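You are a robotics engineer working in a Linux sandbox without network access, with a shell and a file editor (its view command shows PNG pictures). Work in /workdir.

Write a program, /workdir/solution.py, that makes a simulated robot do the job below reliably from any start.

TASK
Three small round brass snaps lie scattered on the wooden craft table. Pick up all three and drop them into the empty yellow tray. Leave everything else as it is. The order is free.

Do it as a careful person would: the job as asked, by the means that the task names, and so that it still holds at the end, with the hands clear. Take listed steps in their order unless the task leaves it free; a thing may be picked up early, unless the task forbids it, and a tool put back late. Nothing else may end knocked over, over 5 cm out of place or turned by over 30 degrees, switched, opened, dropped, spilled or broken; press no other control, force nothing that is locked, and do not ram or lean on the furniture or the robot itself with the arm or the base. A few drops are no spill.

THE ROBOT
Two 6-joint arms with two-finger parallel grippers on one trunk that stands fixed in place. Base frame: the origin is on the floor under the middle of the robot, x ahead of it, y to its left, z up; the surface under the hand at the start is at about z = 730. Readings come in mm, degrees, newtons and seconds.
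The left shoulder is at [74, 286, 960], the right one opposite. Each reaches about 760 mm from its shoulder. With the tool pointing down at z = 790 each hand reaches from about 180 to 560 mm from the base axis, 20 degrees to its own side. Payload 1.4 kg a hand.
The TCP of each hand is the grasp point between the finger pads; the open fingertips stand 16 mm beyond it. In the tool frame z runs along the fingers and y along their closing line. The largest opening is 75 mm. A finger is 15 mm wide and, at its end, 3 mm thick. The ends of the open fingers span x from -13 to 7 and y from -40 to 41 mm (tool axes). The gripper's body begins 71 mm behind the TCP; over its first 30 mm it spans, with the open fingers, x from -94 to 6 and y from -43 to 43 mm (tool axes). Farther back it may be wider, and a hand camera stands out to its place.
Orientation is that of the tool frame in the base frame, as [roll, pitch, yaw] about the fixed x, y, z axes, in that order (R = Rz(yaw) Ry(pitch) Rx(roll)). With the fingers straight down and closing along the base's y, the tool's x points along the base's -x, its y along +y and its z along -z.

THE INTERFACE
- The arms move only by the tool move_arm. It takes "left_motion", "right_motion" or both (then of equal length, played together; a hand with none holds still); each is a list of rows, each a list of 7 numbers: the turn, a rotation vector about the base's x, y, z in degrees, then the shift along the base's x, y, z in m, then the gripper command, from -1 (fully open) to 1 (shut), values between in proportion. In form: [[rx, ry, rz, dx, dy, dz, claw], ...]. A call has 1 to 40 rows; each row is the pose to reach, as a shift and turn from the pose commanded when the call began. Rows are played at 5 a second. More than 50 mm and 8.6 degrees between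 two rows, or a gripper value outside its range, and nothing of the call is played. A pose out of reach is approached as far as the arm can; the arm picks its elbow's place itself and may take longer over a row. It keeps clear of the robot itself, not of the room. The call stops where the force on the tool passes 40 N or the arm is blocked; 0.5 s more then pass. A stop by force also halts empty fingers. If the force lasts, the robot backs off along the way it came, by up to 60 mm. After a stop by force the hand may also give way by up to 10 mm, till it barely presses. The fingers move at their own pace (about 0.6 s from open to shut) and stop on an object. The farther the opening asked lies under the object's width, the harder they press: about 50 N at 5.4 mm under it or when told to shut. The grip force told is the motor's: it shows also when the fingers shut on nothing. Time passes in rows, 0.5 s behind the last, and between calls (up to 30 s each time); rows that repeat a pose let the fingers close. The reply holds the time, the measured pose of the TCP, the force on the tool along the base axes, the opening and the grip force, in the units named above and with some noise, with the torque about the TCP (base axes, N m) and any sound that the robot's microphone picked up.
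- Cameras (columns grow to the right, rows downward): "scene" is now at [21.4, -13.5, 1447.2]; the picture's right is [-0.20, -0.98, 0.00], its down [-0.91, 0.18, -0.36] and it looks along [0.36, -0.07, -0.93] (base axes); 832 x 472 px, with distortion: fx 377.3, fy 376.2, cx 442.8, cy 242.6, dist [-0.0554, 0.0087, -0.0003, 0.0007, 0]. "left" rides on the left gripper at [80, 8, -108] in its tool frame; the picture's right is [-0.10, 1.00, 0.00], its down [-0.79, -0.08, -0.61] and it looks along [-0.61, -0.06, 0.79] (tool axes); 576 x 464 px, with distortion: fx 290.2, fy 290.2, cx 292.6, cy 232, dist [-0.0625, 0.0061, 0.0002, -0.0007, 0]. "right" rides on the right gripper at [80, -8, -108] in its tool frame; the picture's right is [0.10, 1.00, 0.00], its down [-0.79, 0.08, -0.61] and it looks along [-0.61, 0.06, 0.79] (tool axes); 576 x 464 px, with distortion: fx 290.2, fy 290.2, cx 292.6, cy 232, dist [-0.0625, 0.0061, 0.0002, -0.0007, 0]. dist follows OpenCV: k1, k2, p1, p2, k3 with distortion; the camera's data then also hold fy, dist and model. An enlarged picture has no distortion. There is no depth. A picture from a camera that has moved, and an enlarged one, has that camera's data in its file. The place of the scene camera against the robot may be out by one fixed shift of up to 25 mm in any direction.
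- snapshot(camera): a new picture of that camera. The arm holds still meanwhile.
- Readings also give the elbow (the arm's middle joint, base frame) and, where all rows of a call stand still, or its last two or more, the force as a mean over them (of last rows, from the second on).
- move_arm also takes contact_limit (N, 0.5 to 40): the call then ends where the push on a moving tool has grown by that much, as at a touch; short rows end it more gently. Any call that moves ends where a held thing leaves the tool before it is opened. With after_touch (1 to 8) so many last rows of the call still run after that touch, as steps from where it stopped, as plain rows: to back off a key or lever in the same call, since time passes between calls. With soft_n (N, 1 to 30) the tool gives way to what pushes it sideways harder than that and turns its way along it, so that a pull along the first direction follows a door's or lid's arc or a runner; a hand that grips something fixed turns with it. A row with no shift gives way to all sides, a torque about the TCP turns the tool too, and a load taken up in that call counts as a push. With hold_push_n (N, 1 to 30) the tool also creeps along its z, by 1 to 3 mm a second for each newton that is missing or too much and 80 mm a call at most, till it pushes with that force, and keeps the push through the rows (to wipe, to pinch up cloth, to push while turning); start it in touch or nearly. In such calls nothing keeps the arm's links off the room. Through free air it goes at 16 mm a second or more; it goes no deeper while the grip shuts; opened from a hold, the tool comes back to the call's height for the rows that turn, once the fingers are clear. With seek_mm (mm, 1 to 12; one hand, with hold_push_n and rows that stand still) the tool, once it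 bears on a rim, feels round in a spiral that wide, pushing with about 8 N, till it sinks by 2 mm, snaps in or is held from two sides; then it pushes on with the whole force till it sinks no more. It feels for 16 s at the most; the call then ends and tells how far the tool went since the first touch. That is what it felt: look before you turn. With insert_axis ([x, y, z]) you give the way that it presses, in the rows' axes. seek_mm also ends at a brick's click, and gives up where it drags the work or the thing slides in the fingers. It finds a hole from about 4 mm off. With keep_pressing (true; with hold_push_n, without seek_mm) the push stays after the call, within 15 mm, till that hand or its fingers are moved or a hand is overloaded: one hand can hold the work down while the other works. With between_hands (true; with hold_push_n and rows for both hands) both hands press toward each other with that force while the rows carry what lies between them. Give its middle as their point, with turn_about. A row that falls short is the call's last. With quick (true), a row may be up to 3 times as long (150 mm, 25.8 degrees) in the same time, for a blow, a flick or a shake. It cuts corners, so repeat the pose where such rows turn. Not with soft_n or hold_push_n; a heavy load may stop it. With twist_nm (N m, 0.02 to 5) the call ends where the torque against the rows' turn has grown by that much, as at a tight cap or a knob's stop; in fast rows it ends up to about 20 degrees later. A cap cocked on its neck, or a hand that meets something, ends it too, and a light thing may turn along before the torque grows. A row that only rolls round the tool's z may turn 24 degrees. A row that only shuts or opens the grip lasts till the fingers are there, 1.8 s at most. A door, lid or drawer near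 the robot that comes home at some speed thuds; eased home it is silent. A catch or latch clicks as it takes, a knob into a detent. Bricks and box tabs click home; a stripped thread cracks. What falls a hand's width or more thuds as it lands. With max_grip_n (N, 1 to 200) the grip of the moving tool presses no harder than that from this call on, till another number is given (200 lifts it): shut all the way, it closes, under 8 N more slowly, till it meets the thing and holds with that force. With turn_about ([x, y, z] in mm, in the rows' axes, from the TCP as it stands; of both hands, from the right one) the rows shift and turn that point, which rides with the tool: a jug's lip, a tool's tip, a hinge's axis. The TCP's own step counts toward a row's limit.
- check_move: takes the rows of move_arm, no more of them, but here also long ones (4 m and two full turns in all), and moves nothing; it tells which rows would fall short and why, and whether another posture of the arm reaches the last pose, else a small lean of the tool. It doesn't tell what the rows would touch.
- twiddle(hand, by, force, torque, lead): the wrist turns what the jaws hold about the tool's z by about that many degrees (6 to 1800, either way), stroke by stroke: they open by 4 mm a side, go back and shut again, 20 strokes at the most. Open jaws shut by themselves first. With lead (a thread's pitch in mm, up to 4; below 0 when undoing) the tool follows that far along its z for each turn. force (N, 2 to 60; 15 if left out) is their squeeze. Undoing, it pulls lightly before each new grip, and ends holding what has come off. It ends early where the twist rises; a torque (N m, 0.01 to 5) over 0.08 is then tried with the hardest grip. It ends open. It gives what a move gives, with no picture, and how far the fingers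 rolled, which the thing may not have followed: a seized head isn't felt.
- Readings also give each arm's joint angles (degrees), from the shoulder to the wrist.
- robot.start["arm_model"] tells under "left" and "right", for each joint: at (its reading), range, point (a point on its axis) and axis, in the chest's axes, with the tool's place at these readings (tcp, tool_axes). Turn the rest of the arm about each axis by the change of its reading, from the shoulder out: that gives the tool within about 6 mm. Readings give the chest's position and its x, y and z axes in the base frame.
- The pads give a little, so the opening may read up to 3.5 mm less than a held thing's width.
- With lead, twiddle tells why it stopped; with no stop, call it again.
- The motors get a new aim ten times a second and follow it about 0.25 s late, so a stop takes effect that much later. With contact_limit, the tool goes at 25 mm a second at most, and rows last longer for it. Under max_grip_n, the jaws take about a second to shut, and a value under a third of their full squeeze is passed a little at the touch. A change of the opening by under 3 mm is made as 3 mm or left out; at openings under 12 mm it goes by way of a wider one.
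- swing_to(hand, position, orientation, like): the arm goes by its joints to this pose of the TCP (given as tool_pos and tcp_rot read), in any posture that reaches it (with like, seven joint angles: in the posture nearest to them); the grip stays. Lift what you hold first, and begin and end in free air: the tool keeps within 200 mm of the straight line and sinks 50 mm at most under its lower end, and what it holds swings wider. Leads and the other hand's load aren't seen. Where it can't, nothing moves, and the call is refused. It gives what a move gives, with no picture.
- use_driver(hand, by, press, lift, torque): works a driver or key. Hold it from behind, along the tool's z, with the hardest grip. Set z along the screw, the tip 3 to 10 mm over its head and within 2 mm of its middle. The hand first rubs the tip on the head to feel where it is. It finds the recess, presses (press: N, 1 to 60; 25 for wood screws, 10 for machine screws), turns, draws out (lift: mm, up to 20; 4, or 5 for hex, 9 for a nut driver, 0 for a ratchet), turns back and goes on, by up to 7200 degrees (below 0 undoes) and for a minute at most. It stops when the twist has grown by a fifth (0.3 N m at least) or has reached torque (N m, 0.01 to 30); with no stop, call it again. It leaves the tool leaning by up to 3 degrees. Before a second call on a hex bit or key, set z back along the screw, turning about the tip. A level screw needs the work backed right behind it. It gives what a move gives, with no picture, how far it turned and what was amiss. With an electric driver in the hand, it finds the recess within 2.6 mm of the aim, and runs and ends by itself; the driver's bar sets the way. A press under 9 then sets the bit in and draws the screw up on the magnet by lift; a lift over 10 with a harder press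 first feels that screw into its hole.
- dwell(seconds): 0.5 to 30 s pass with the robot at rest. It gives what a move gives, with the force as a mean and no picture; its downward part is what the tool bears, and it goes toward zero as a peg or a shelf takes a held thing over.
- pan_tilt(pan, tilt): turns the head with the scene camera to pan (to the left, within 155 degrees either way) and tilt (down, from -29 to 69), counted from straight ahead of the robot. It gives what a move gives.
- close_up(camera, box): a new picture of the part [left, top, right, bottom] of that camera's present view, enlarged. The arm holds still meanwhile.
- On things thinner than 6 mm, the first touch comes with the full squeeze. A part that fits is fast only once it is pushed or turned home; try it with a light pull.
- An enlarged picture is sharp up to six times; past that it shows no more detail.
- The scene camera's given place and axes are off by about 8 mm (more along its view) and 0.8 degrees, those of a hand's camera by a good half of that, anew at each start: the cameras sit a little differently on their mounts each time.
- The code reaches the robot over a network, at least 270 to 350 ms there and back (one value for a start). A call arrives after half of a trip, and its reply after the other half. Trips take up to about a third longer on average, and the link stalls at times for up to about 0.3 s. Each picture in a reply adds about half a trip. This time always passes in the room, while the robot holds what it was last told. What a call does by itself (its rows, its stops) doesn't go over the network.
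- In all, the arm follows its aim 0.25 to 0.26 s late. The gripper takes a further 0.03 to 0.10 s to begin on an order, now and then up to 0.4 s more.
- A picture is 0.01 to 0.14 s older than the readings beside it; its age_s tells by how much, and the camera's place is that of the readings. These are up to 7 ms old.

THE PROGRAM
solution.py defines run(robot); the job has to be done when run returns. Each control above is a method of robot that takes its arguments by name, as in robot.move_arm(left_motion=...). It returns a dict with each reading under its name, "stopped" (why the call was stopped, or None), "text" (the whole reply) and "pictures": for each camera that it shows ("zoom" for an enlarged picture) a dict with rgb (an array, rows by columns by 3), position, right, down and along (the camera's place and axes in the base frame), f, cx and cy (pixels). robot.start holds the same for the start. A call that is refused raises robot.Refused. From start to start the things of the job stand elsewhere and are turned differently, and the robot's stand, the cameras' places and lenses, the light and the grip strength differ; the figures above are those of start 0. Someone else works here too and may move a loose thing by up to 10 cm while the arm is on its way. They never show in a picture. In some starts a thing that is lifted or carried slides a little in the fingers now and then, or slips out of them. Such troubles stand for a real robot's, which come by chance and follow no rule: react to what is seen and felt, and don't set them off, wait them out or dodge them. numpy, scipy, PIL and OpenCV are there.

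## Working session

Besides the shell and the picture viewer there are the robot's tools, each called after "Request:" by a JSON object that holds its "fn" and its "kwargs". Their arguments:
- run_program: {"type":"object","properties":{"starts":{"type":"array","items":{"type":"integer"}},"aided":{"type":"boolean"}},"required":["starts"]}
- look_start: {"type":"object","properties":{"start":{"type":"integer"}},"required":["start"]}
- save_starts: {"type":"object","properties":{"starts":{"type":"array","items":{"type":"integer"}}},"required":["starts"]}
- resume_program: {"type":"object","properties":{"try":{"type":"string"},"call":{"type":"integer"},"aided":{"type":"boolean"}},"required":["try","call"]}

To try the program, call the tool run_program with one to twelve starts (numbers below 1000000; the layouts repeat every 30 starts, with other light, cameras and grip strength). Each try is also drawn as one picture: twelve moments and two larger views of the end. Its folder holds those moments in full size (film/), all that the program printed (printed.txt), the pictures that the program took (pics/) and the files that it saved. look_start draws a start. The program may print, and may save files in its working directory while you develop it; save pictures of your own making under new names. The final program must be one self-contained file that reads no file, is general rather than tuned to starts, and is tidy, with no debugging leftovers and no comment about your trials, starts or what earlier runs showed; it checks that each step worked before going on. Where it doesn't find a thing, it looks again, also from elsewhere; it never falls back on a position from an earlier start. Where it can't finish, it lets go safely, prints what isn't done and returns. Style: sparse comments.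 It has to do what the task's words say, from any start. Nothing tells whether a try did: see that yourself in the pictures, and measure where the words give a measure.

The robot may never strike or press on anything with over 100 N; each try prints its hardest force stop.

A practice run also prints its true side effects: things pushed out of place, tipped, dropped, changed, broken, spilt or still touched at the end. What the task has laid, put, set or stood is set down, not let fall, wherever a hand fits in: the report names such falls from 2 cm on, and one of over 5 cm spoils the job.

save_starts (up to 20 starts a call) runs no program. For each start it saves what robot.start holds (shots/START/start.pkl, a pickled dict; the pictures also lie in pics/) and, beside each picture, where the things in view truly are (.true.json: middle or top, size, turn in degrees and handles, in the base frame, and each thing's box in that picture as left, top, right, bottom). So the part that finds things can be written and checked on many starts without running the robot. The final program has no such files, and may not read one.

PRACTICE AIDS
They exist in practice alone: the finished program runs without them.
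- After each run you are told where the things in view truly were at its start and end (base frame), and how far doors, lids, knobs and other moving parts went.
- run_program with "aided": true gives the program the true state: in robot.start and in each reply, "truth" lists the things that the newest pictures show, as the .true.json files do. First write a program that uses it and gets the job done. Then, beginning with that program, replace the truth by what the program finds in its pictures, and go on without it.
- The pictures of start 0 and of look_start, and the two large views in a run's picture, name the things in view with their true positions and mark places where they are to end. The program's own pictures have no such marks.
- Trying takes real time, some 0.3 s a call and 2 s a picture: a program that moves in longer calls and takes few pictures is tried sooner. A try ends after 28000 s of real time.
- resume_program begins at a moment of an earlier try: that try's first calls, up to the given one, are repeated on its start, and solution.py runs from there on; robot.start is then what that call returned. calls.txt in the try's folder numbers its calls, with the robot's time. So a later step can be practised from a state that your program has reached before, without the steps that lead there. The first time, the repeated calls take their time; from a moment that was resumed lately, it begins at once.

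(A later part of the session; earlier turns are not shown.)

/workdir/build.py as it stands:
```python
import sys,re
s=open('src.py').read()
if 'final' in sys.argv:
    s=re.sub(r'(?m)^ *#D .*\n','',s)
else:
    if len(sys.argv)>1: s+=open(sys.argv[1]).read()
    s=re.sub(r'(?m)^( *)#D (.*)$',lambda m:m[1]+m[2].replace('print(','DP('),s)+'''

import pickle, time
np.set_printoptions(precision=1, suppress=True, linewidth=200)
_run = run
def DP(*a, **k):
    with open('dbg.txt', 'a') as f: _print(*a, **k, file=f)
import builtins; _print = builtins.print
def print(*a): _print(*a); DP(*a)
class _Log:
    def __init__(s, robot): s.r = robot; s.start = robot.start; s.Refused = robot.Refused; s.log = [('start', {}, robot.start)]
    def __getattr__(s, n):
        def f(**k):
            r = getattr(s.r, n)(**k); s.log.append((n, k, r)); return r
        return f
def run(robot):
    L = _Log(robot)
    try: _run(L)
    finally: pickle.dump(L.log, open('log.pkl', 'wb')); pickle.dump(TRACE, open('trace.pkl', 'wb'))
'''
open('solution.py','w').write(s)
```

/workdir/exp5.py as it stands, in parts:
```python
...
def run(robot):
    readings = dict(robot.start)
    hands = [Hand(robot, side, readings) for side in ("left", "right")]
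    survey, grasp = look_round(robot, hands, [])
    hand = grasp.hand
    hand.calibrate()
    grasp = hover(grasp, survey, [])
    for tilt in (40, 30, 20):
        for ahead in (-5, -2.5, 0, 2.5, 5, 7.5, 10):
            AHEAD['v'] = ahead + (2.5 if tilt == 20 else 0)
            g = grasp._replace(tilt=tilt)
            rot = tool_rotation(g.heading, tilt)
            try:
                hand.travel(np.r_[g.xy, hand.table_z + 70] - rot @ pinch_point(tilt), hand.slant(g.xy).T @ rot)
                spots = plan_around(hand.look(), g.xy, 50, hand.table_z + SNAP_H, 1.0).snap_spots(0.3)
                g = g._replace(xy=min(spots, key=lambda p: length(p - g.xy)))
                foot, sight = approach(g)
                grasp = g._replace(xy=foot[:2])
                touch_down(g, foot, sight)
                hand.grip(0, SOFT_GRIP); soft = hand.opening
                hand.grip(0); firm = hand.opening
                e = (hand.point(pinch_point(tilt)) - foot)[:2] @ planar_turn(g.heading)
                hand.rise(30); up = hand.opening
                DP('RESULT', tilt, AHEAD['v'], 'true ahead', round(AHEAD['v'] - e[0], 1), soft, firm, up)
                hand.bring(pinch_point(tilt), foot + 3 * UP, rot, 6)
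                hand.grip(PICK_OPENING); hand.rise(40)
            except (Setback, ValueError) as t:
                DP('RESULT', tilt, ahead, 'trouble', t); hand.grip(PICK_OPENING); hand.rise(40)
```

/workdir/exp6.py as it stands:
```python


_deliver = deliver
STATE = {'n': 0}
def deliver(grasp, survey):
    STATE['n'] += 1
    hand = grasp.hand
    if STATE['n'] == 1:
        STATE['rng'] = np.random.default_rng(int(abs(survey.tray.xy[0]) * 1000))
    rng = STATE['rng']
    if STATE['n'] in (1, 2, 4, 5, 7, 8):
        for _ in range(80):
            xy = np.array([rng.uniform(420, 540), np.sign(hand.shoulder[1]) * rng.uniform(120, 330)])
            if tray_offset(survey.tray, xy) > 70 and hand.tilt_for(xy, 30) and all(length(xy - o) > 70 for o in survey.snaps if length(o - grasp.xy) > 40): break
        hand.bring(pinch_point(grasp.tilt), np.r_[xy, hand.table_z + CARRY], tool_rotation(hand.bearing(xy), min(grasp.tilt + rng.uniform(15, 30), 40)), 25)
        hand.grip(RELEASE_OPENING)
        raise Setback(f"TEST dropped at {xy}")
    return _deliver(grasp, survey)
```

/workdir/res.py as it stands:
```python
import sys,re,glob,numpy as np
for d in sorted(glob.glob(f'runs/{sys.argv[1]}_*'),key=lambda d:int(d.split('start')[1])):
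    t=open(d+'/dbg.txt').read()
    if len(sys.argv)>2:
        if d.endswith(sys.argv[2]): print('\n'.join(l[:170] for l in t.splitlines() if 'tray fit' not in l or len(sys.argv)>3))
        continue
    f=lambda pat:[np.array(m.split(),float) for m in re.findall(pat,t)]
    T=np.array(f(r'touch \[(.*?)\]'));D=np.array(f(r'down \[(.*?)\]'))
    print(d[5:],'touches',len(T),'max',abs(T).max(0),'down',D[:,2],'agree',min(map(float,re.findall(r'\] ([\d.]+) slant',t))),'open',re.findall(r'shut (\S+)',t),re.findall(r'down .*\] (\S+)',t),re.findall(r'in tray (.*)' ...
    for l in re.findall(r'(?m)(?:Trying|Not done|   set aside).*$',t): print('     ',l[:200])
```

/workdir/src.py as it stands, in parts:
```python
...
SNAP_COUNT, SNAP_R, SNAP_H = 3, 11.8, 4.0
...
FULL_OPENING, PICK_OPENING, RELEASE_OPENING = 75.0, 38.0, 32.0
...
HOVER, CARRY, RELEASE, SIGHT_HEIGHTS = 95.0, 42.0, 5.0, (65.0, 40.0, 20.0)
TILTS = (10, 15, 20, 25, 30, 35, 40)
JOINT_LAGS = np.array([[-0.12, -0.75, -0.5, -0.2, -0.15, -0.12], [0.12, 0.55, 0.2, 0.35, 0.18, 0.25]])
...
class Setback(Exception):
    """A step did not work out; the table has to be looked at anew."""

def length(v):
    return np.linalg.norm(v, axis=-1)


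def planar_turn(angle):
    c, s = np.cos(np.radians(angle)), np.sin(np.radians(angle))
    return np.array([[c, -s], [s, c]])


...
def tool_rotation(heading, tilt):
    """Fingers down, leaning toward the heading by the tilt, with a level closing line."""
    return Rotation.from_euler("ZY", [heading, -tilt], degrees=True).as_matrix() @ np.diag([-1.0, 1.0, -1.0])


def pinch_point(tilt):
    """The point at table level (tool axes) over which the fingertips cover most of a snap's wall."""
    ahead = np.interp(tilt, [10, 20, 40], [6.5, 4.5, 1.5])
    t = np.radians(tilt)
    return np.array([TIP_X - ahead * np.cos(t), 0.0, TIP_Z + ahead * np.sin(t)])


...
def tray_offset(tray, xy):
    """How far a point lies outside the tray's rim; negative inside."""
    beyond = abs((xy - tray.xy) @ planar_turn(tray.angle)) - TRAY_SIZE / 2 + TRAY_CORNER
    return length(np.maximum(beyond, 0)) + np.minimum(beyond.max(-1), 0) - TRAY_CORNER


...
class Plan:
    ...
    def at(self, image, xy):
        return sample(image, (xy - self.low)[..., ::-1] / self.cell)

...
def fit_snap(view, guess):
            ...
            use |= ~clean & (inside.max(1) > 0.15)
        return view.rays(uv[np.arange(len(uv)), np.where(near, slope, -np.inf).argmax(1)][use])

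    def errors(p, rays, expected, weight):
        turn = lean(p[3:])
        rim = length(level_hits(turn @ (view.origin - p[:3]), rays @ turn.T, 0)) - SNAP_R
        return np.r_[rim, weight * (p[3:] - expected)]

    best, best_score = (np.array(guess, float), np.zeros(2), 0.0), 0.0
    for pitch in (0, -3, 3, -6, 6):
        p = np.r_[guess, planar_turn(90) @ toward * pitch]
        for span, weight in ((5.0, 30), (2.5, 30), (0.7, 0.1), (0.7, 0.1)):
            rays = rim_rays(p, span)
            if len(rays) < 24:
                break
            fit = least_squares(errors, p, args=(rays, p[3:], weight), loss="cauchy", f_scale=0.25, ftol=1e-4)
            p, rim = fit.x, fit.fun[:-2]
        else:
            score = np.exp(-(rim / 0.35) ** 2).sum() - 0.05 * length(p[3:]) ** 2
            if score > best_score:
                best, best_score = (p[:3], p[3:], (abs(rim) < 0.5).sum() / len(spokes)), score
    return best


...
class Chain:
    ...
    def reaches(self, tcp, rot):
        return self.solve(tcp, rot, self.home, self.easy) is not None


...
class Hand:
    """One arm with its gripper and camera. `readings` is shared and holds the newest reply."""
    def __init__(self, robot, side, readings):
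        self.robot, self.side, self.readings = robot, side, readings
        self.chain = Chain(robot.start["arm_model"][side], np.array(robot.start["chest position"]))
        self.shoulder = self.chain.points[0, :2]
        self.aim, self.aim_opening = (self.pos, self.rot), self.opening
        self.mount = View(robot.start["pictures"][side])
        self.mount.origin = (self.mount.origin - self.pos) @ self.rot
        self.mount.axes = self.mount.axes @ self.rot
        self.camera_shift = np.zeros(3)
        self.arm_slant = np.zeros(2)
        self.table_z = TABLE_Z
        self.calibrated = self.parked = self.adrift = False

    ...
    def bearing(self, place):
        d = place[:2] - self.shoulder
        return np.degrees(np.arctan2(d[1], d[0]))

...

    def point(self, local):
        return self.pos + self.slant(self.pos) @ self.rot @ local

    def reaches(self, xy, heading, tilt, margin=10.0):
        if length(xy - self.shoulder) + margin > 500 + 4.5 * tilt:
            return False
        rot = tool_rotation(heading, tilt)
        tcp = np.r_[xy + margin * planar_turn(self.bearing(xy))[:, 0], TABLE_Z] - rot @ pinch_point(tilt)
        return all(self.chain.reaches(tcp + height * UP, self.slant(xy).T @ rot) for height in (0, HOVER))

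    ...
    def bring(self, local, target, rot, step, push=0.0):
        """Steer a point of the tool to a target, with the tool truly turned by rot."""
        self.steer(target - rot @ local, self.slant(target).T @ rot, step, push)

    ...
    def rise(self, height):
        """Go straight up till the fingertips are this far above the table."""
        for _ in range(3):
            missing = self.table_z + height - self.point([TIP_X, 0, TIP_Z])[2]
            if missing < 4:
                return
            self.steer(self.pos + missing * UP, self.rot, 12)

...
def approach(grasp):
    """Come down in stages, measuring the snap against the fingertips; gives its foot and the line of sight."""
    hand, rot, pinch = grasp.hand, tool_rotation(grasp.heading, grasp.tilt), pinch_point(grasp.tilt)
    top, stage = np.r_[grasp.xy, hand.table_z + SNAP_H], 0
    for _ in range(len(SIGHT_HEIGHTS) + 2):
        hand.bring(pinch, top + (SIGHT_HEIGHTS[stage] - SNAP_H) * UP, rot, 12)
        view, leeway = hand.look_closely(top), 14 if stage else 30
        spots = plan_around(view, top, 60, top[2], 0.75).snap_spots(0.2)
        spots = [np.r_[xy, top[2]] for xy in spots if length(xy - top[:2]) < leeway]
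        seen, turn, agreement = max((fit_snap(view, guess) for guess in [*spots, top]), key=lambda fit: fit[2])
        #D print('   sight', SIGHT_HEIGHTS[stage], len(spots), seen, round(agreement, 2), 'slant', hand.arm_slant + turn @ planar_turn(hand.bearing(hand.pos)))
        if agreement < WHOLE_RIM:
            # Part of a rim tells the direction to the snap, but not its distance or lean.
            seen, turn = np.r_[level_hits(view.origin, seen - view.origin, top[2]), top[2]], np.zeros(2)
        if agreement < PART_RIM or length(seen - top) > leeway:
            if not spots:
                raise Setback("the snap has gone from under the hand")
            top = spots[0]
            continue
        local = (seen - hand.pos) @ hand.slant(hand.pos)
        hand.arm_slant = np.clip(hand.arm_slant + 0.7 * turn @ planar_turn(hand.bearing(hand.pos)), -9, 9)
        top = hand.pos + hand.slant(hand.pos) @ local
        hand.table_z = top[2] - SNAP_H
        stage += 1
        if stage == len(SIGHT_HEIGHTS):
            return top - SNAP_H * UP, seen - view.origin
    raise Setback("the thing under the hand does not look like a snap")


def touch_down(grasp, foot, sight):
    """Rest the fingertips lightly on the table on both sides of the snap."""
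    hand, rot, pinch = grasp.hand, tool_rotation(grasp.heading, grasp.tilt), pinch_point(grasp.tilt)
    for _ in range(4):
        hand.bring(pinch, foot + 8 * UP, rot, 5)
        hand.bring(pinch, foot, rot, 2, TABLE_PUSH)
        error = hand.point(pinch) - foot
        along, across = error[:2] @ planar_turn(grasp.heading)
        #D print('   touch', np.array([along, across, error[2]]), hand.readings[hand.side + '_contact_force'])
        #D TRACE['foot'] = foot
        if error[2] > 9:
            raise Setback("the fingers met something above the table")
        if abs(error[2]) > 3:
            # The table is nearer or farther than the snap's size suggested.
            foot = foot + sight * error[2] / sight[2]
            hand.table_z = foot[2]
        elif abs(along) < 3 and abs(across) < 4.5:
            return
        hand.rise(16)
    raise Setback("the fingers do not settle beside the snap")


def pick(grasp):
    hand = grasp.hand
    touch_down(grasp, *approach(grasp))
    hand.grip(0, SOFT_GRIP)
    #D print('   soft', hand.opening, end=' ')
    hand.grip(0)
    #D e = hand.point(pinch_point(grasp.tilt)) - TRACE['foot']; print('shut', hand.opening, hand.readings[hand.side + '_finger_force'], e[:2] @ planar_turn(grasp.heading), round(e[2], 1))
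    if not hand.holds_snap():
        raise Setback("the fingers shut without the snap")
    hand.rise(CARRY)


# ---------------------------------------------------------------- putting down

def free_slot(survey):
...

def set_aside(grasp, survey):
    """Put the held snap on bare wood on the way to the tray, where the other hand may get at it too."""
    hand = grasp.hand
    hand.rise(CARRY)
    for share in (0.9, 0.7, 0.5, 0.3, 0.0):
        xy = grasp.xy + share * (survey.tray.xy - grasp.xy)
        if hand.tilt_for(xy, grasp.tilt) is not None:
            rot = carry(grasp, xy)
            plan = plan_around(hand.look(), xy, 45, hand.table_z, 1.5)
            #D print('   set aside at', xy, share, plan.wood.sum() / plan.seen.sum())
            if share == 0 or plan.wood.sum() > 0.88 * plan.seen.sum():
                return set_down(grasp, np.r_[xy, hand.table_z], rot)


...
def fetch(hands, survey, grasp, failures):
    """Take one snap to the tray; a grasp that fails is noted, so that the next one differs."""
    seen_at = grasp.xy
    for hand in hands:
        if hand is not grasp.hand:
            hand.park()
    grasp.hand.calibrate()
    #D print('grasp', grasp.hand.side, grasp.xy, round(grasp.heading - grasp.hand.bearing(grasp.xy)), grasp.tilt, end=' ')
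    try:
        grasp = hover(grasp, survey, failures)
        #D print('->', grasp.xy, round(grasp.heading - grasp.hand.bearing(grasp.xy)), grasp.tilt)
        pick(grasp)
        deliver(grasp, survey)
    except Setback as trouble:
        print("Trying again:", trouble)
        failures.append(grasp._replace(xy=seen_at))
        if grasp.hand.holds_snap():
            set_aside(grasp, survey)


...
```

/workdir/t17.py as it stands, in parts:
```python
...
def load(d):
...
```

```bash
cd /workdir && for s in 11 13 46; do python3 res.py 020 start$s | grep -E "sight|soft|Trying|touch" | sed -E 's/ +sight [0-9.]+ [0-9] \[ *[-0-9.]+ +[-0-9.]+ +([0-9.]+) *\]/ z\1/; s/ slant//; s/Trying again://; s/ +touch (\[[^]]*\]).*/ T\1/; s/ +soft .* shut ([0-9.]+).*/ shut \1/; s/ +/ /g' | tr -d '\n' | sed -E 's/(shut [0-9.]+)/\1\n/g' | cut -c1-210; echo; done
```

```text
 z733.6 1.0 [0.1 0.5] z732.8 1.0 [-0. 0.4] z733.5 1.0 [ 0.1 -0.2] T[-0.5 0.3 -0. ] shut 22.4
 TEST dropped at [473.7 326.1] z733.1 1.0 [-0.4 0.6] z732.7 1.0 [-0.4 0.2] z732.8 0.98 [-0.4 0.7] T[0.8 0.3 0.5] shut 22.4
 TEST dropped at [526.5 199.3] z733.3 1.0 [0.4 1.2] z733.1 1.0 [0.4 0.7] z732.7 0.98 [0.1 1.3] T[0.6 0.2 0.8] shut 22.1
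 z740.5 1.0 [0.1 5.3] z743.5 0.99 [-0.2 5.1] z742.6 0.98 [-0.2 5.2] T[0.1 2. 0.4] shut 21.1
 TEST dropped at [ 500.1 -280.1] z724.2 0.85 [0.8 3.4] z731.5 0.99 [-1.1 13.9] z735.6 0.97 [-0.9 14.7] T[-1.2 0.7 3.4] T[0.9 0.1 0.7] shut 21.1
 TEST dropped at [ 471.3 -242. ] z738.8 0.99 [0.3 5. ] z737.5 1.0 [0.5 4.9] z737.4 1.0 [0.7 4.8] T[-0.2 -0.6 0. ] shut 21.1
 z746.9 0.98 [-0.7 5.4] z746.9 0.99 [-0.6 5.5] z745.7 0.98 [-0.6 5.3] T[-0.8 -0.3 0.1] shut 21.1
 TEST dropped at [ 519.1 -242.1] z738.4 1.0 [0. 4.8] z737.1 1.0 [0.4 4.9] z737.2 1.0 [0.6 4.8] T[-0.8 -0.3 0.5] shut 22.8
 TEST dropped at [ 425.2 -229.7] z737. 1.0 [0.6 5. ] z737.1 1.0 [0.6 5. ] z737.5 1.0 [0.6 4.5] T[-0.3 0. 0.3] shut 22.4

 z733.4 1.0 [-1.3 0.7] z733.4 0.0 [-0.9 0.5] the snap has gone from under the hand z733.3 1.0 [-0.7 0.7] z733.3 1.0 [-0.7 0.6] z732.8 1.0 [-0.9 -0.2] T[-0. 0.7 0.8] shut 21.5
 TEST dropped at [ 450.1 -248.9] z731.7 0.99 [ 1.7 -3.3] z732. 1.0 [ 1.9 -3. ] z732.1 1.0 [ 2.2 -2.9] T[-0.1 -0.7 1.1] shut 21.8
 TEST dropped at [505.3 248.7] z731.6 1.0 [ 2.3 -2.3] z731.6 0.99 [ 1.8 -2.3] z731.9 0.99 [ 1.8 -2.4] T[-0. 0.1 1.1] shut 21.2
 z735. 1.0 [-1.3 0.7] z734.6 1.0 [-1.1 0.5] z734.3 1.0 [-1.3 1. ] T[-0.6 -0.3 0.3] shut 21.2
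 TEST dropped at [ 444.8 -151.8] z732.8 1.0 [-0.8 0.7] z733.1 1.0 [-0.9 0.7] z733.1 0.97 [-0.8 0.6] T[-0.3 0.3 0.1] shut 21.2
 TEST dropped at [ 500.8 -199.1] z733.5 1.0 [-0.7 0.8] z733.4 1.0 [-0.7 0.7] z733.1 1.0 [-0.8 0.3] T[ 0. -0.2 0.8] shut 21.2
 z733.6 1.0 [-0.8 0.7] z733.6 1.0 [-0.9 0.6] z733.6 1.0 [-1.4 0.4] T[0.6 0.1 0.5] shut 22.6
 TEST dropped at [ 513.4 -148.9] z734.1 1.0 [-0.6 0.6] z733.5 1.0 [-1.1 0.9] z733.8 1.0 [-1.5 0.2] T[-2. -0.5 0.5] shut 22.0
 TEST dropped at [ 465.5 -325.8] z732.7 1.0 [-0.5 0.8] z732.6 1.0 [-0.6 0.8] z732.7 0.98 [-0.5 0.9] T[-0.2 0.4 0.6] shut 21.2

 z730.3 0.96 [ 0.4 -2.7] z730.6 0.0 [ 0.2 -1.9] the snap has gone from under the hand z730.7 1.0 [-0.4 -3.1] z731.5 1.0 [-0.5 -3.3] z731.8 0.99 [-0.1 -3.8] T[-0.6 0.1 0.5] shut 22.3
 TEST dropped at [ 458.5 -277. ] z731.3 1.0 [ 0. -3.5] z731. 1.0 [-0.1 -3.3] z731.9 0.98 [-0.4 -4.1] T[-0.1 0.4 0. ] shut 21.7
 TEST dropped at [ 490.5 -302.5] z729.3 0.99 [-0. -2.7] z730. 0.99 [-0.1 -3.7] z730.3 0.99 [-0. -3.1] T[-0.6 -0.3 0.6] shut 21.1
 z735.9 0.96 [1.4 1.3] z735.9 0.99 [1.3 1.2] z736. 0.99 [1.5 1. ] T[-1.2 -1.5 0.9] shut 21.3
 TEST dropped at [420.4 314.7] z732.4 1.0 [1. 0.8] z732.7 1.0 [0.3 0.4] z732.9 1.0 [0.3 0.1] T[-3.3 0.6 0.9] T[-0.1 0. 0.5] shut 21.4
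 TEST dropped at [458. 284.] z732.7 1.0 [0.5 0.4] z733.1 1.0 [0.2 0. ] z733. 0.99 [0.4 0.5] T[ 0.3 -0.2 0.6] shut 21.8
 z717. 0.88 [-1. -4.1] z720.5 0.88 [-0.9 -3.9] z723.3 0.72 [-1.6 -4.4] T[ 0.9 -0.1 11.4] the fingers met something above the table z724.1 0.9 [-10.2 2.1] z724.3 0.95 [-7.4 6.1] z725.3 0.99 [-4.6 5.6] T[ 0.9 -0.
 the fingers shut without the snap z718.6 0.93 [-0.3 9. ] z719.7 0.94 [0.8 8.3] z724.1 0.96 [3.1 5.5] T[0.5 0.9 7.9] T[-0.8 -0.8 0.3] shut 0.0
 the fingers shut without the snap z722. 0.93 [-4.2 5.3] z723.9 0.97 [-5.7 4.9] z725.8 0.96 [-5.8 4.6] T[ 1.8 -0. 5.1] T[-0.5 1.4 0.3] shut 21.1
 TEST dropped at [ 420.6 -217.7] z728.3 0.99 [-0.4 -3. ] z730.4 1.0 [-0.3 -3.1] z731.2 0.99 [-1.3 -3.6] T[-0.2 0.5 1.1] shut 22.5
 TEST dropped at [ 454.2 -265.5] z731.4 1.0 [-0. -3.2] z731.3 1.0 [-0.2 -3.3] z731.7 1.0 [-0.9 -3.6] T[-0. 2.9 0.7] shut 21.1
```

```bash
cd /workdir && python3 build.py final && python3 - <<'E'
import pickle,types,numpy as np,solution as S
for run in ('019_start12','020_start11','020_start13','020_start46'):
  st=pickle.load(open(f'runs/{run}/log.pkl','rb'))[0][2]
  for side in ('right',):
    h=S.Hand(types.SimpleNamespace(start=st),side,dict(st))
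    print(run,st['chest position'],h.shoulder,h.chain.points[:,2].round())
    for sl in (0,-4.5,5):
      h.arm_slant=np.array([0,sl])
      print('  ',sl,[(t,max([d for d in range(450,760,5) if h.reaches(h.shoulder+d*S.planar_turn(20)[:,0],20,t)],default=0)) for t in (10,25,40,45)])
E
```

```text
019_start12 [-0.0, -0.0, 960.0] [  60. -300.] [ 919.  960. 1221. 1242. 1168. 1132.]
   0 [(10, 495), (25, 565), (40, 630), (45, 650)]
   -4.5 [(10, 475), (25, 545), (40, 610), (45, 635)]
   5 [(10, 515), (25, 585), (40, 650), (45, 670)]
020_start11 [-0.1, 0.1, 960.1] [  59.9 -299.9] [ 919.  960. 1221. 1242. 1168. 1132.]
   0 [(10, 495), (25, 565), (40, 630), (45, 650)]
   -4.5 [(10, 475), (25, 545), (40, 610), (45, 635)]
   5 [(10, 520), (25, 585), (40, 650), (45, 670)]
020_start13 [0.1, 0.1, 960.0] [  60.1 -299.9] [ 919.  960. 1213. 1187. 1113. 1078.]
   0 [(10, 495), (25, 565), (40, 630), (45, 650)]
   -4.5 [(10, 475), (25, 545), (40, 610), (45, 635)]
   5 [(10, 515), (25, 585), (40, 650), (45, 670)]
020_start46 [0.0, -0.0, 960.0] [  60. -300.] [ 919.  960. 1219. 1187. 1113. 1077.]
   0 [(10, 495), (25, 565), (40, 630), (45, 650)]
   -4.5 [(10, 475), (25, 545), (40, 610), (45, 635)]
   5 [(10, 515), (25, 585), (40, 650), (45, 670)]
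```

```bash
cd /workdir && python3 - <<'E'
s=open('src.py').read()
def rep(a,b):
    global s
    assert s.count(a)==1,(a,s.count(a))
    s=s.replace(a,b)
rep('TILTS = (10, 15, 20, 25, 30, 35, 40)','TILTS = (10, 15, 20, 25, 30, 35, 40, 45)')
rep('[10, 20, 40], [6.5, 4.5, 1.5]','[10, 20, 45], [6.5, 4.5, 0.8]')
rep('''    best, best_score = (np.array(guess, float), np.zeros(2), 0.0), 0.0
''','''    best, best_score = (np.array(guess, float), np.zeros(2), 0.0), 0.0
    bounds = np.r_[guess - 30, -20, -20], np.r_[guess + 30, 20, 20]
''')
rep('''            fit = least_squares(errors, p, args=(rays, p[3:], weight), loss="cauchy", f_scale=0.25, ftol=1e-4)
''','''            fit = least_squares(errors, p, args=(rays, p[3:], weight), bounds=bounds, loss="cauchy", f_scale=0.25,
                                ftol=1e-4)
''')
rep('''        hand.arm_slant = np.clip(hand.arm_slant + 0.7 * turn @ planar_turn(hand.bearing(hand.pos)), -9, 9)
''','''        hand.correct_slant(0.7 * turn)
''')
rep('''    def point(self, local):
''','''    def correct_slant(self, turn):
        """A snap that lies upside down or askew misleads, so a slant that has served for a pick changes little."""
        limit = 0.5 if self.has_picked else 6.0
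        change = np.clip(turn @ planar_turn(self.bearing(self.pos)), -limit, limit)
        self.arm_slant = np.clip(self.arm_slant + change, -9, 9)

    def point(self, local):
''')
rep('self.calibrated = self.parked = self.adrift = False','self.calibrated = self.has_picked = self.parked = self.adrift = False')
rep('''        raise Setback("the fingers shut without the snap")
    hand.rise(CARRY)
''','''        raise Setback("the fingers shut without the snap")
    hand.has_picked = True
    hand.rise(CARRY)
''')
rep('''        if error[2] > 9:
''','''        if error[2] > 13:
''')
open('src.py','w').write(s)
e=open('exp5.py').read()
e=e.replace("for tilt in (40, 30, 20):","for tilt in (45,):").replace("(-5, -2.5, 0, 2.5, 5, 7.5, 10)","(0.8, 0.8, -1, 2.5, -2.5, 4, 0.8, 0.8)")
open('exp5b.py','w').write(e)
E
python3 build.py exp5b.py && python3 -c "import solution"
```

```text
(no output)
```

Request:
{"fn": "run_program", "kwargs": {"starts": [41,42]}}

```text
start 41: the program ran to its end; ended at 225 s after 142 calls; force stops 0; side effects: none; picture: runs/021_start41/film.png
truly, at the start (base frame, mm): brass snap middle [529.0, 256.0, 732.0], turned -87.0 degrees; badge tray middle [490.0, -69.0, 742.0], turned 38.0 degrees; brass snap middle [632.0, -193.0, 732.0], turned -91.0 degrees; brass snap middle [588.0, -275.0, 732.0], turned 170.0 degrees; thread cone middle [730.0, 600.0, 762.0], turned 0.0 degrees; full bobbin middle [745.0, 468.0, 740.0], turned 0.0 degrees; pin back middle [726.0, -234.0, 736.0], turned 0.0 degrees; pin back middle [725.0, -165.0, 736.0], turned 0.0 degrees; empty bobbin middle [745.0, 420.0, 740.0], turned 0.0 degrees
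truly, at the end (base frame, mm): brass snap middle [531.0, 248.0, 732.0], turned -73.0 degrees; badge tray middle [490.0, -69.0, 742.0], turned 38.0 degrees; brass snap middle [632.0, -193.0, 732.0], turned -91.0 degrees; brass snap middle [588.0, -275.0, 732.0], turned 170.0 degrees; badge shell middle [725.0, 235.0, 736.0], turned 0.0 degrees; badge shell middle [726.0, 166.0, 736.0], turned 0.0 degrees; shell tray middle [760.0, 200.0, 740.0], turned -90.0 degrees; empty bobbin middle [746.0, 373.0, 740.0], turned 0.0 degrees; badge shell middle [796.0, 234.0, 736.0], turned 0.0 degrees; empty bobbin middle [745.0, 420.0, 740.0], turned 0.0 degrees; badge shell middle [795.0, 164.0, 736.0], turned 0.0 degrees; empty bobbin middle [795.0, 371.0, 740.0], turned 0.0 degrees; bobbin tray middle [770.0, 420.0, 737.0], turned -90.0 degrees; full bobbin middle [745.0, 468.0, 740.0], turned 0.0 degrees; full bobbin middle [796.0, 419.0, 740.0], turned 0.0 degrees; plotter pen middle [750.0, 0.0, 763.0], turned 0.0 degrees

start 42: the program ran to its end; ended at 229 s after 139 calls; force stops 0; side effects: none; picture: runs/021_start42/film.png
truly, at the start (base frame, mm): brass snap middle [386.0, 127.0, 732.0], turned -13.0 degrees; badge tray middle [508.0, 27.0, 742.0], turned 77.0 degrees; brass snap middle [532.0, -206.0, 732.0], turned 101.0 degrees; brass snap middle [541.0, -174.0, 732.0], turned -5.0 degrees; badge shell middle [676.0, 166.0, 736.0], turned 0.0 degrees; plotter pen middle [700.0, 0.0, 763.0], turned 0.0 degrees; badge shell middle [675.0, 235.0, 736.0], turned 0.0 degrees; pen cup middle [700.0, 0.0, 745.0], turned 0.0 degrees
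truly, at the end (base frame, mm): brass snap middle [380.0, 133.0, 732.0], turned -6.0 degrees; badge tray middle [508.0, 27.0, 742.0], turned 77.0 degrees; brass snap middle [532.0, -206.0, 732.0], turned 101.0 degrees; brass snap middle [541.0, -174.0, 732.0], turned -5.0 degrees; badge shell middle [676.0, 166.0, 736.0], turned 0.0 degrees; badge shell middle [675.0, 235.0, 736.0], turned 0.0 degrees; shell tray middle [710.0, 200.0, 740.0], turned -90.0 degrees; plotter pen middle [700.0, 0.0, 763.0], turned 0.0 degrees; pen cup middle [700.0, 0.0, 745.0], turned 0.0 degrees; badge shell middle [745.0, 164.0, 736.0], turned 0.0 degrees; badge shell middle [746.0, 234.0, 736.0], turned 0.0 degrees; empty bobbin middle [696.0, 373.0, 740.0], turned 0.0 degrees; leather tag middle [681.0, -460.0, 731.0], turned 8.0 degrees; leather tag middle [681.0, -405.0, 731.0], turned 4.0 degrees; pin back middle [675.0, -165.0, 736.0], turned 0.0 degrees; empty bobbin middle [695.0, 420.0, 740.0], turned 0.0 degrees
```

```bash
cd /workdir && for s in 41 42; do python3 res.py 021 start$s | grep -E "sight 20|RESULT|touch" | sed -E 's/ +sight [0-9.]+ [0-9] \[ *[-0-9.]+ +[-0-9.]+ +([0-9.]+) *\]/ z\1/; s/ slant//; s/ +touch (\[[^]]*\])/ T\1/; s/ +/ /g; s/(RESULT.*)/ \1@/' | tr -d '\n' | tr '@' '\n' | cut -c1-190; echo; done
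```

```text
 z734.6 0.9 [-0.3 0.5] T[-3. -0.1 0.1] [-4.3, -0.5, 7.5] RESULT 45 0.8 true ahead 0.7 21.4 21.2 21.2
 z734.9 0.89 [-0.1 0.4] T[-2. -0.4 -0.1] [-3.4, -1.4, 5.3] RESULT 45 0.8 true ahead 1.1 21.6 21.2 21.2
 z734.6 0.9 [-0.1 0.5] T[-1.4 0.6 0.4] [-1.4, 0.0, 3.3] RESULT 45 -1 true ahead 0.3 21.4 21.2 21.2
 z734.9 0.86 [-0.2 0.5] T[-0.4 0.4 0.5] [-1.2, 0.6, 1.0] RESULT 45 2.5 true ahead 3.0 21.6 21.2 21.2
 z734.8 0.93 [-0.2 0.4] T[-1.7 -1. 0.3] [-3.3, -0.3, 4.3] RESULT 45 -2.5 true ahead -1.2 21.6 21.2 21.2
 z734.8 0.88 [-0.1 0.6] T[-0.6 -0.8 0.6] [-3.9, 0.1, 2.9] RESULT 45 4 true ahead 4.1 21.6 21.2 21.2
 z734.8 0.89 [-0.2 0.5] T[-1.6 -1.1 0.2] [0.1, -0.2, 3.3] RESULT 45 0.8 true ahead 2.2 21.6 21.2 21.2
 z734.8 0.9 [-0.3 0.7] T[-3.5 -0.1 0.1] [-1.4, 0.5, 6.3] T[ 0.8 -1.4 0.4] [-1.2, 0.1, 3.6] RESULT 45 0.8 true ahead -0.2 21.6 21.2 21.2

 z737. 0.95 [2.3 0.5] T[-0.1 -1. 0.6] [-2.9, 0.5, 8.2] RESULT 45 0.8 true ahead -0.5 21.7 21.2 21.2
 z736.9 0.95 [2.3 0.5] T[-0.1 -0.6 0.4] [-3.3, 0.5, 10.3] RESULT 45 0.8 true ahead 0.0 21.6 21.2 21.2
 z737. 0.96 [2.3 0.5] T[ 0.6 -1.1 0.6] [-0.8, -0.8, 3.8] RESULT 45 -1 true ahead -1.6 21.7 21.2 21.2
 z737. 0.95 [2.3 0.4] T[-1.7 -0.1 0.7] [-4.2, 0.3, 4.8] RESULT 45 2.5 true ahead 3.9 21.7 21.2 21.2
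 z737. 0.95 [2.3 0.4] T[-1.9 0.2 0.3] [0.3, 0.0, 7.0] RESULT 45 -2.5 true ahead -0.7 21.6 21.2 21.2
 z736.9 0.94 [2.3 0.5] T[ 1.7 -1. 0.9] [-1.6, 1.8, 6.9] RESULT 45 4 true ahead 2.0 21.8 21.2 21.2
 z737.1 0.96 [2.2 0.5] T[-1.3 -1. 0.2] [-3.4, 2.8, 4.8] RESULT 45 0.8 true ahead 1.7 21.7 21.2 21.2
 z736.8 0.93 [2.2 0.5] T[-2. -0.1 0.8] [-3.6, 0.9, 11.4] RESULT 45 0.8 true ahead 2.7 21.6 21.2 21.2
```

```bash
cd /workdir && sed -e 's/hand.table_z + CARRY\]/hand.table_z + 75]/; s/min(grasp.tilt + rng.uniform(15, 30), 40)/45/; s/rng.uniform(420, 540)/rng.uniform(440, 520)/' exp6.py > exp7.py && python3 build.py exp7.py && python3 -c "import solution"; cat > seq.sh <<'E'
for s in ${@:2}; do python3 res.py $1 start$s | grep -E "sight 20|soft|Trying|touch|Done|done" | sed -E 's/ +sight [0-9.]+ [0-9] \[ *[-0-9.]+ +[-0-9.]+ +([0-9.]+) *\]/ z\1/; s/ slant//; s/Trying again://; s/ +touch (\[[^]]*\]).*/ T\1/; s/ +soft .* shut ([0-9.]+).*/ shut \1/; s/TEST dropped at.*/DROP/; s/ +/ /g' | tr -d '\n' | sed -E 's/(shut [0-9.]+)/\1\n/g' | cut -c1-230; echo; done
E
```

```text
(no output)
```

Request:
{"fn": "run_program", "kwargs": {"starts": [41,43,46]}}

```text
start 41: the program ran to its end; ended at 357 s after 208 calls; force stops 0; side effects: none; picture: runs/022_start41/film.png
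truly, at the start (base frame, mm): brass snap middle [529.0, 256.0, 732.0], turned -87.0 degrees; badge tray middle [490.0, -69.0, 742.0], turned 38.0 degrees; brass snap middle [632.0, -193.0, 732.0], turned -91.0 degrees; brass snap middle [588.0, -275.0, 732.0], turned 170.0 degrees; thread cone middle [730.0, 600.0, 762.0], turned 0.0 degrees; full bobbin middle [745.0, 468.0, 740.0], turned 0.0 degrees; pin back middle [726.0, -234.0, 736.0], turned 0.0 degrees; pin back middle [725.0, -165.0, 736.0], turned 0.0 degrees; empty bobbin middle [745.0, 420.0, 740.0], turned 0.0 degrees
truly, at the end (base frame, mm): brass snap middle [476.0, -94.0, 736.0], turned 158.0 degrees; badge tray middle [490.0, -69.0, 742.0], turned 38.0 degrees; brass snap middle [488.0, -58.0, 736.0], turned -78.0 degrees; brass snap middle [515.0, -63.0, 736.0], turned -153.0 degrees
truly, parts that move: eyelet press ram slides from 0 (shut) to 31 (open) mm: -0 at the start, -0 to -0 on the way, -0 at the end; badge press ram slides from 0 (shut) to 36 (open) mm: -0 at the start, -0 to -0 on the way, -0 at the end; badge press die table slides from 0 (shut) to 100 (open) mm: 0 at the start, 0 to 0 on the way, 0 at the end
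Trying again: TEST dropped at [471.7 141.4]
Trying again: TEST dropped at [446.  317.5]
Trying again: TEST dropped at [ 480.8 -237.6]
Trying again: TEST dropped at [ 446.3 -271.6]
Trying again: TEST dropped at [ 493.8 -279.4]
Trying again: TEST dropped at [ 480.1 -327.7]
Done: the snaps are in the tray.

start 43: the program ran to its end; ended at 754 s after 453 calls; force stops 0; side effects: none; picture: runs/022_start43/film.png
truly, at the start (base frame, mm): brass snap middle [470.0, 166.0, 732.0], turned 57.0 degrees; badge tray middle [481.0, 52.0, 742.0], turned 29.0 degrees; brass snap middle [532.0, -142.0, 732.0], turned -36.0 degrees; brass snap middle [422.0, -162.0, 732.0], turned 84.0 degrees; thread cone middle [730.0, 600.0, 762.0], turned 0.0 degrees
truly, at the end (base frame, mm): brass snap middle [464.0, 27.0, 736.0], turned 39.0 degrees; badge tray middle [481.0, 52.0, 742.0], turned 29.0 degrees; brass snap middle [510.0, 55.0, 736.0], turned -31.0 degrees; brass snap middle [474.0, 59.0, 745.0], turned 143.0 degrees
truly, parts that move: badge press ram slides from 0 (shut) to 36 (open) mm: -0 at the start, -0 to -0 on the way, -0 at the end; badge press die table slides from 0 (shut) to 100 (open) mm: 0 at the start, 0 to 0 on the way, 0 at the end
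Trying again: TEST dropped at [ 450.1 -286.8]
Trying again: the snap has gone from under the hand
Trying again: TEST dropped at [ 503. -285.]
Trying again: TEST dropped at [ 483.8 -139.4]
Trying again: TEST dropped at [ 462.7 -171.2]
Trying again: TEST dropped at [ 483.6 -321.7]
Trying again: TEST dropped at [ 494.1 -236.4]
Trying again: the snap is not where it was seen
Trying again: the snap is not where it was seen
Trying again: the snap is not where it was seen
Trying again: the snap is not where it was seen
Trying again: the snap is not where it was seen
Trying again: the snap is not where it was seen
Trying again: the snap is not where it was seen
Trying again: the snap is not where it was seen
Trying again: the snap is not where it was seen
Trying again: the snap is not where it was seen
Not done: only 2 of the 3 snaps are seen in the tray.

start 46: the program ran to its end; ended at 1022 s after 637 calls; force stops 0; side effects: none; picture: runs/022_start46/film.png
truly, at the start (base frame, mm): brass snap middle [544.0, 66.0, 732.0], turned -51.0 degrees; badge tray middle [497.0, -70.0, 742.0], turned -64.0 degrees; brass snap middle [588.0, -230.0, 732.0], turned 173.0 degrees; brass snap middle [544.0, -264.0, 732.0], turned -61.0 degrees; thread cone middle [680.0, 550.0, 762.0], turned 0.0 degrees; full bobbin middle [695.0, 418.0, 740.0], turned 0.0 degrees; empty bobbin middle [695.0, 370.0, 740.0], turned 0.0 degrees; pin back middle [676.0, -284.0, 736.0], turned 0.0 degrees; pin back middle [675.0, -215.0, 736.0], turned 0.0 degrees; empty bobbin middle [696.0, 323.0, 740.0], turned 0.0 degrees; leather tag middle [681.0, -400.0, 731.0], turned 0.0 degrees; bobbin tray middle [720.0, 370.0, 737.0], turned -90.0 degrees; full bobbin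 middle [747.0, 418.0, 740.0], turned 0.0 degrees; pin back tray middle [710.0, -250.0, 740.0], turned -90.0 degrees; leather tag middle [681.0, -455.0, 731.0], turned 4.0 degrees; full bobbin middle [746.0, 369.0, 740.0], turned 0.0 degrees
truly, at the end (base frame, mm): brass snap middle [496.0, -42.0, 736.0], turned -62.0 degrees; badge tray middle [497.0, -70.0, 742.0], turned -64.0 degrees; brass snap middle [526.0, -86.0, 736.0], turned 137.0 degrees; brass snap middle [506.0, -313.0, 741.0], turned -63.0 degrees; thread cone middle [680.0, 550.0, 762.0], turned 0.0 degrees; leather tag middle [681.0, -510.0, 731.0], turned 8.0 degrees; leather tag middle [681.0, -455.0, 731.0], turned 4.0 degrees; leather tag middle [681.0, -400.0, 731.0], turned 0.0 degrees; full bobbin middle [695.0, 418.0, 740.0], turned 0.0 degrees; empty bobbin middle [695.0, 370.0, 740.0], turned 0.0 degrees; label roll middle [690.0, -680.0, 758.0], turned 0.0 degrees
truly, parts that move: eyelet press ram slides from 0 (shut) to 31 (open) mm: -0 at the start, -0 to -0 on the way, -0 at the end; badge press ram slides from 0 (shut) to 36 (open) mm: -0 at the start, -0 to -0 on the way, -0 at the end; badge press die table slides from 0 (shut) to 100 (open) mm: 0 at the start, 0 to 0 on the way, 0 at the end
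Trying again: TEST dropped at [ 485.1 -318.1]
Trying again: TEST dropped at [ 463.8 -291. ]
Trying again: TEST dropped at [470.1 200. ]
Trying again: the snap has gone from under the hand
Trying again: TEST dropped at [510.1 251.5]
Trying again: the thing under the hand does not look like a snap
Trying again: the thing under the hand does not look like a snap
Trying again: the thing under the hand does not look like a snap
Trying again: the thing under the hand does not look like a snap
Trying again: the thing under the hand does not look like a snap
Trying again: the fingers shut without the snap
Trying again: the thing under the hand does not look like a snap
Trying again: the snap is not where it was seen
Trying again: the thing under the hand does not look like a snap
Trying again: the thing under the hand does not look like a snap
Trying again: the thing under the hand does not look like a snap
Trying again: the snap is not where it was seen
Trying again: the snap is not where it was seen
Not done: only 2 of the 3 snaps are seen in the tray.
```

```bash
cd /workdir && bash seq.sh 022 41 43 46
```

```text
 z732.8 0.98 [-0.3 0.3] T[0.4 0.1 0.7] shut 22.5
 DROP z723. 0.75 [0.3 0. ] T[-0.6 -0.5 10. ] T[-1.3 -0.6 0.8] shut 22.7
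 DROP z732.5 0.99 [-0.4 0.4] T[-0.2 0.5 0.7] shut 21.2
 z742.7 0.98 [0.1 4. ] T[0.8 0.4 0.3] shut 21.2
 DROP z737. 1.0 [0.7 4.6] T[ 0.7 -0.1 0.5] shut 21.2
 DROP z736.4 0.99 [0.8 3.8] T[1.9 0.3 0.9] shut 22.7
 z745.2 0.97 [-0.6 4.7] T[-0. 0.6 0.2] shut 21.2
 DROP z732.7 0.95 [ 0.3 14.5] T[ 0.6 -0. 5.3] T[1.5 0.1 0.9] shut 21.2
 DROP z733.4 0.95 [-2. 13.8] T[ 0.9 -1.9 5.5] T[-0.3 0.1 0.5] shut 21.2
Done: the snaps are in the tray.

 z732.6 1.0 [-1.2 -0.7] T[ 0.7 -0.2 0.9] shut 21.2
 DROP the snap has gone from under the hand z728.3 0.91 [-3.1 8.1] T[ 0.4 -0.3 5.3] T[-0.3 0.1 0.2] shut 21.2
 DROP z727.7 0.95 [ 0.8 -2. ] T[-1.2 -0.4 0.7] shut 21.4
 z732.9 1.0 [-1.1 -1.1] T[0.7 0.2 1.4] shut 22.5
 DROP z732.1 1.0 [-1. 0.1] T[-0.5 -0.5 2. ] shut 21.2
 DROP z732.2 0.99 [-0.9 -0.1] T[ 1.4 -0.1 1.1] shut 21.2
 z727.3 0.94 [-3.6 9.8] T[ 0.2 -0.5 5.5] T[0.3 0. 0.4] shut 21.2
 DROP z727.8 0.65 [-1.7 8. ] T[ 1.5 -0.6 12. ] T[1.3 0.3 1. ] shut 21.2
 DROP z737.5 0.77 [-4.6 10.6] T[-1.1 0.5 -2.1] shut 21.4
 the snap is not where it was seen the snap is not where it was seen the snap is not where it was seen the snap is not where it was seen the snap is not where it was seen the snap is not where it was seen the snap is not where it 

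 z731.1 1.0 [-0.2 -3. ] T[-0.3 0.1 1.4] shut 21.1
 DROP z730.2 0.96 [-0.2 -3. ] T[-1.4 -0.5 0.4] shut 21.1
 DROP z726.5 0.96 [-2.1 7.2] T[0.6 0.8 6.1] T[-0.1 -0. 0.1] shut 21.1
 z736.3 0.99 [1.3 1.3] T[-0.8 -0.7 0.6] shut 21.1
 DROP the snap has gone from under the hand z723.9 0.86 [0.6 0.6] T[ 1.3 -0.6 10.5] T[-2.9 -1.1 0.1] shut 21.1
 DROP z733.1 1.0 [0.7 0.8] T[0.6 1.1 1. ] shut 21.1
 the thing under the hand does not look like a snap the thing under the hand does not look like a snap the thing under the hand does not look like a snap the thing under the hand does not look like a snap the thing under the hand 
 the fingers shut without the snap the thing under the hand does not look like a snapgrasp right [ 500. -314.] -80 10 the snap is not where it was seen the thing under the hand does not look like a snap the thing under the hand do
```

```bash
cd /workdir && python3 res.py 022 start43 | grep -E "survey|in tray|grasp" | tail -8 | cut -c1-120; python3 res.py 022 start46 | grep -v "in tray" | sed -n '/TEST dropped at \[510/,$p' | sed -n 12,36p | cut -c1-110; python3 - <<'E'
import pickle,numpy as np,cv2
L=pickle.load(open('runs/022_start46/log.pkl','rb'))
idx=[i for i,(n,k,r) in enumerate(L) if n=='close_up' and k['camera']=='right']
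g=lambda L,i:cv2.resize(np.asarray(L[i][2]['pictures']['zoom']['rgb'],np.uint8),(320,256))
ims=[g(L,i) for i in idx[12:47:5]]
L=pickle.load(open('runs/022_start43/log.pkl','rb'))
ims.append(g(L,[i for i,(n,k,r) in enumerate(L) if n=='close_up' and k['camera']=='scene'][-4]))
cv2.imwrite('/tmp/m.png',np.vstack([np.hstack(ims[j:j+4]) for j in (0,4)])[...,::-1])
E
```

```text
   in tray [0.74, 0.57, 0.19]
survey 2 [] 2
   in tray [0.79, 0.71]
survey 3 [] 2
survey 4 [] 2
   in tray [0.44, 0.18, 0.17]
survey 5 [] 2
survey 6 [[401.0, 58.0], [540.5, 94.0]] 2
survey 0 [] 2
survey 1 [] 2
survey 2 [] 2
survey 3 [] 2
survey 4 [] 2
survey 5 [] 2
survey 6 [] 2
survey 7 [] 2
survey 8 [[497.0, -315.5]] 2
grasp right [ 497.  -315.5] 0 10 -> [ 508.  -316.5] 0 10
   sight 65.0 1 [ 510.2 -317.2  732.6] 0.0 slant [-1.4 -2.7]
   sight 65.0 1 [ 510.2 -317.2  732.6] 0.0 slant [-1.4 -2.7]
   sight 65.0 1 [ 510.2 -318.   732.6] 0.0 slant [-1.4 -2.7]
   sight 65.0 1 [ 511.  -317.2  732.6] 0.0 slant [-1.4 -2.7]
   sight 65.0 1 [ 508.8 -316.5  732.6] 0.0 slant [-1.4 -2.7]
Trying again: the thing under the hand does not look like a snap
survey 0 [] 2
survey 1 [] 2
survey 2 [] 2
survey 3 [] 2
survey 4 [] 2
survey 5 [] 2
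survey 6 [] 2
survey 7 [] 2
survey 8 [[497.0, -315.5]] 2
```

View /tmp/m.png

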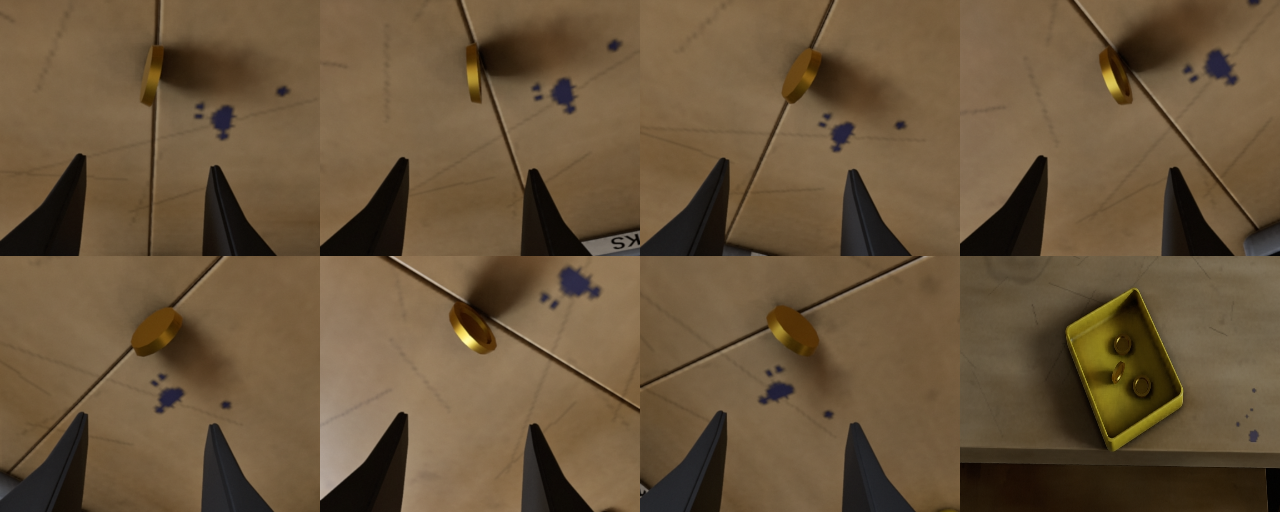

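```bash
cd /workdir && python3 - <<'E'
s=open('src.py').read()
def rep(a,b):
    global s
    assert s.count(a)==1,(a,s.count(a))
    s=s.replace(a,b)
rep('''def length(v):''','''class NotFlat(Setback):
    """There is brass under the hand, but no level rim."""


def length(v):''')
rep('raise Setback("the thing under the hand does not look like a snap")','raise NotFlat("the snap does not seem to lie flat")')
rep('''# ---------------------------------------------------------------- putting down
''','''def topple(grasp):
    """Brush a finger across a snap that stands on its edge, so that it lies down."""
    hand, rot, pinch = grasp.hand, tool_rotation(grasp.heading, grasp.tilt), pinch_point(grasp.tilt)
    middle = np.r_[grasp.xy, hand.table_z + SNAP_R]
    hand.bring(pinch, middle, rot, 8)
    hand.bring(pinch, middle + 0.75 * PICK_OPENING * rot[:, 1], rot, 4)


# ---------------------------------------------------------------- putting down
''')
rep('''            set_aside(grasp, survey)
''','''            set_aside(grasp, survey)
        elif isinstance(trouble, NotFlat) and tray_offset(survey.tray, grasp.xy) > 55:
            topple(grasp)
''')
open('src.py','w').write(s)
E
python3 - <<'E'
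import pickle,numpy as np,zlib,base64
L=pickle.load(open('/workdir/runs/022_start46/log.pkl','rb'))
st=dict(L[0][2]); st['pictures']={k:{**v,'rgb':np.zeros(np.shape(v['rgb']),np.uint8)} for k,v in st['pictures'].items()}
b=base64.b64encode(zlib.compress(pickle.dumps(st))).decode()
open('/workdir/exp8.py','w').write(f'''

import pickle, zlib, base64
ORIG = pickle.loads(zlib.decompress(base64.b64decode("{b}")))
_Hand = Hand
def Hand(robot, side, readings):
    now, robot.start = robot.start, ORIG
    h = _Hand(robot, side, dict(ORIG))
    robot.start = now
    h.readings = readings; h.aim, h.aim_opening, h.adrift = (h.pos, h.rot), h.opening, True
    return h
''')
E
grep -n -E "pan_tilt" runs/022_start46/calls.txt | sed -n 9,14p | cut -c1-120; python3 build.py exp8.py; python3 -c "import solution"
```

```text
155:155 267.6 s pan_tilt
158:158 271.7 s pan_tilt
161:161 275.6 s pan_tilt
189:189 317.6 s pan_tilt
192:192 321.5 s pan_tilt
195:195 325.7 s pan_tilt
```

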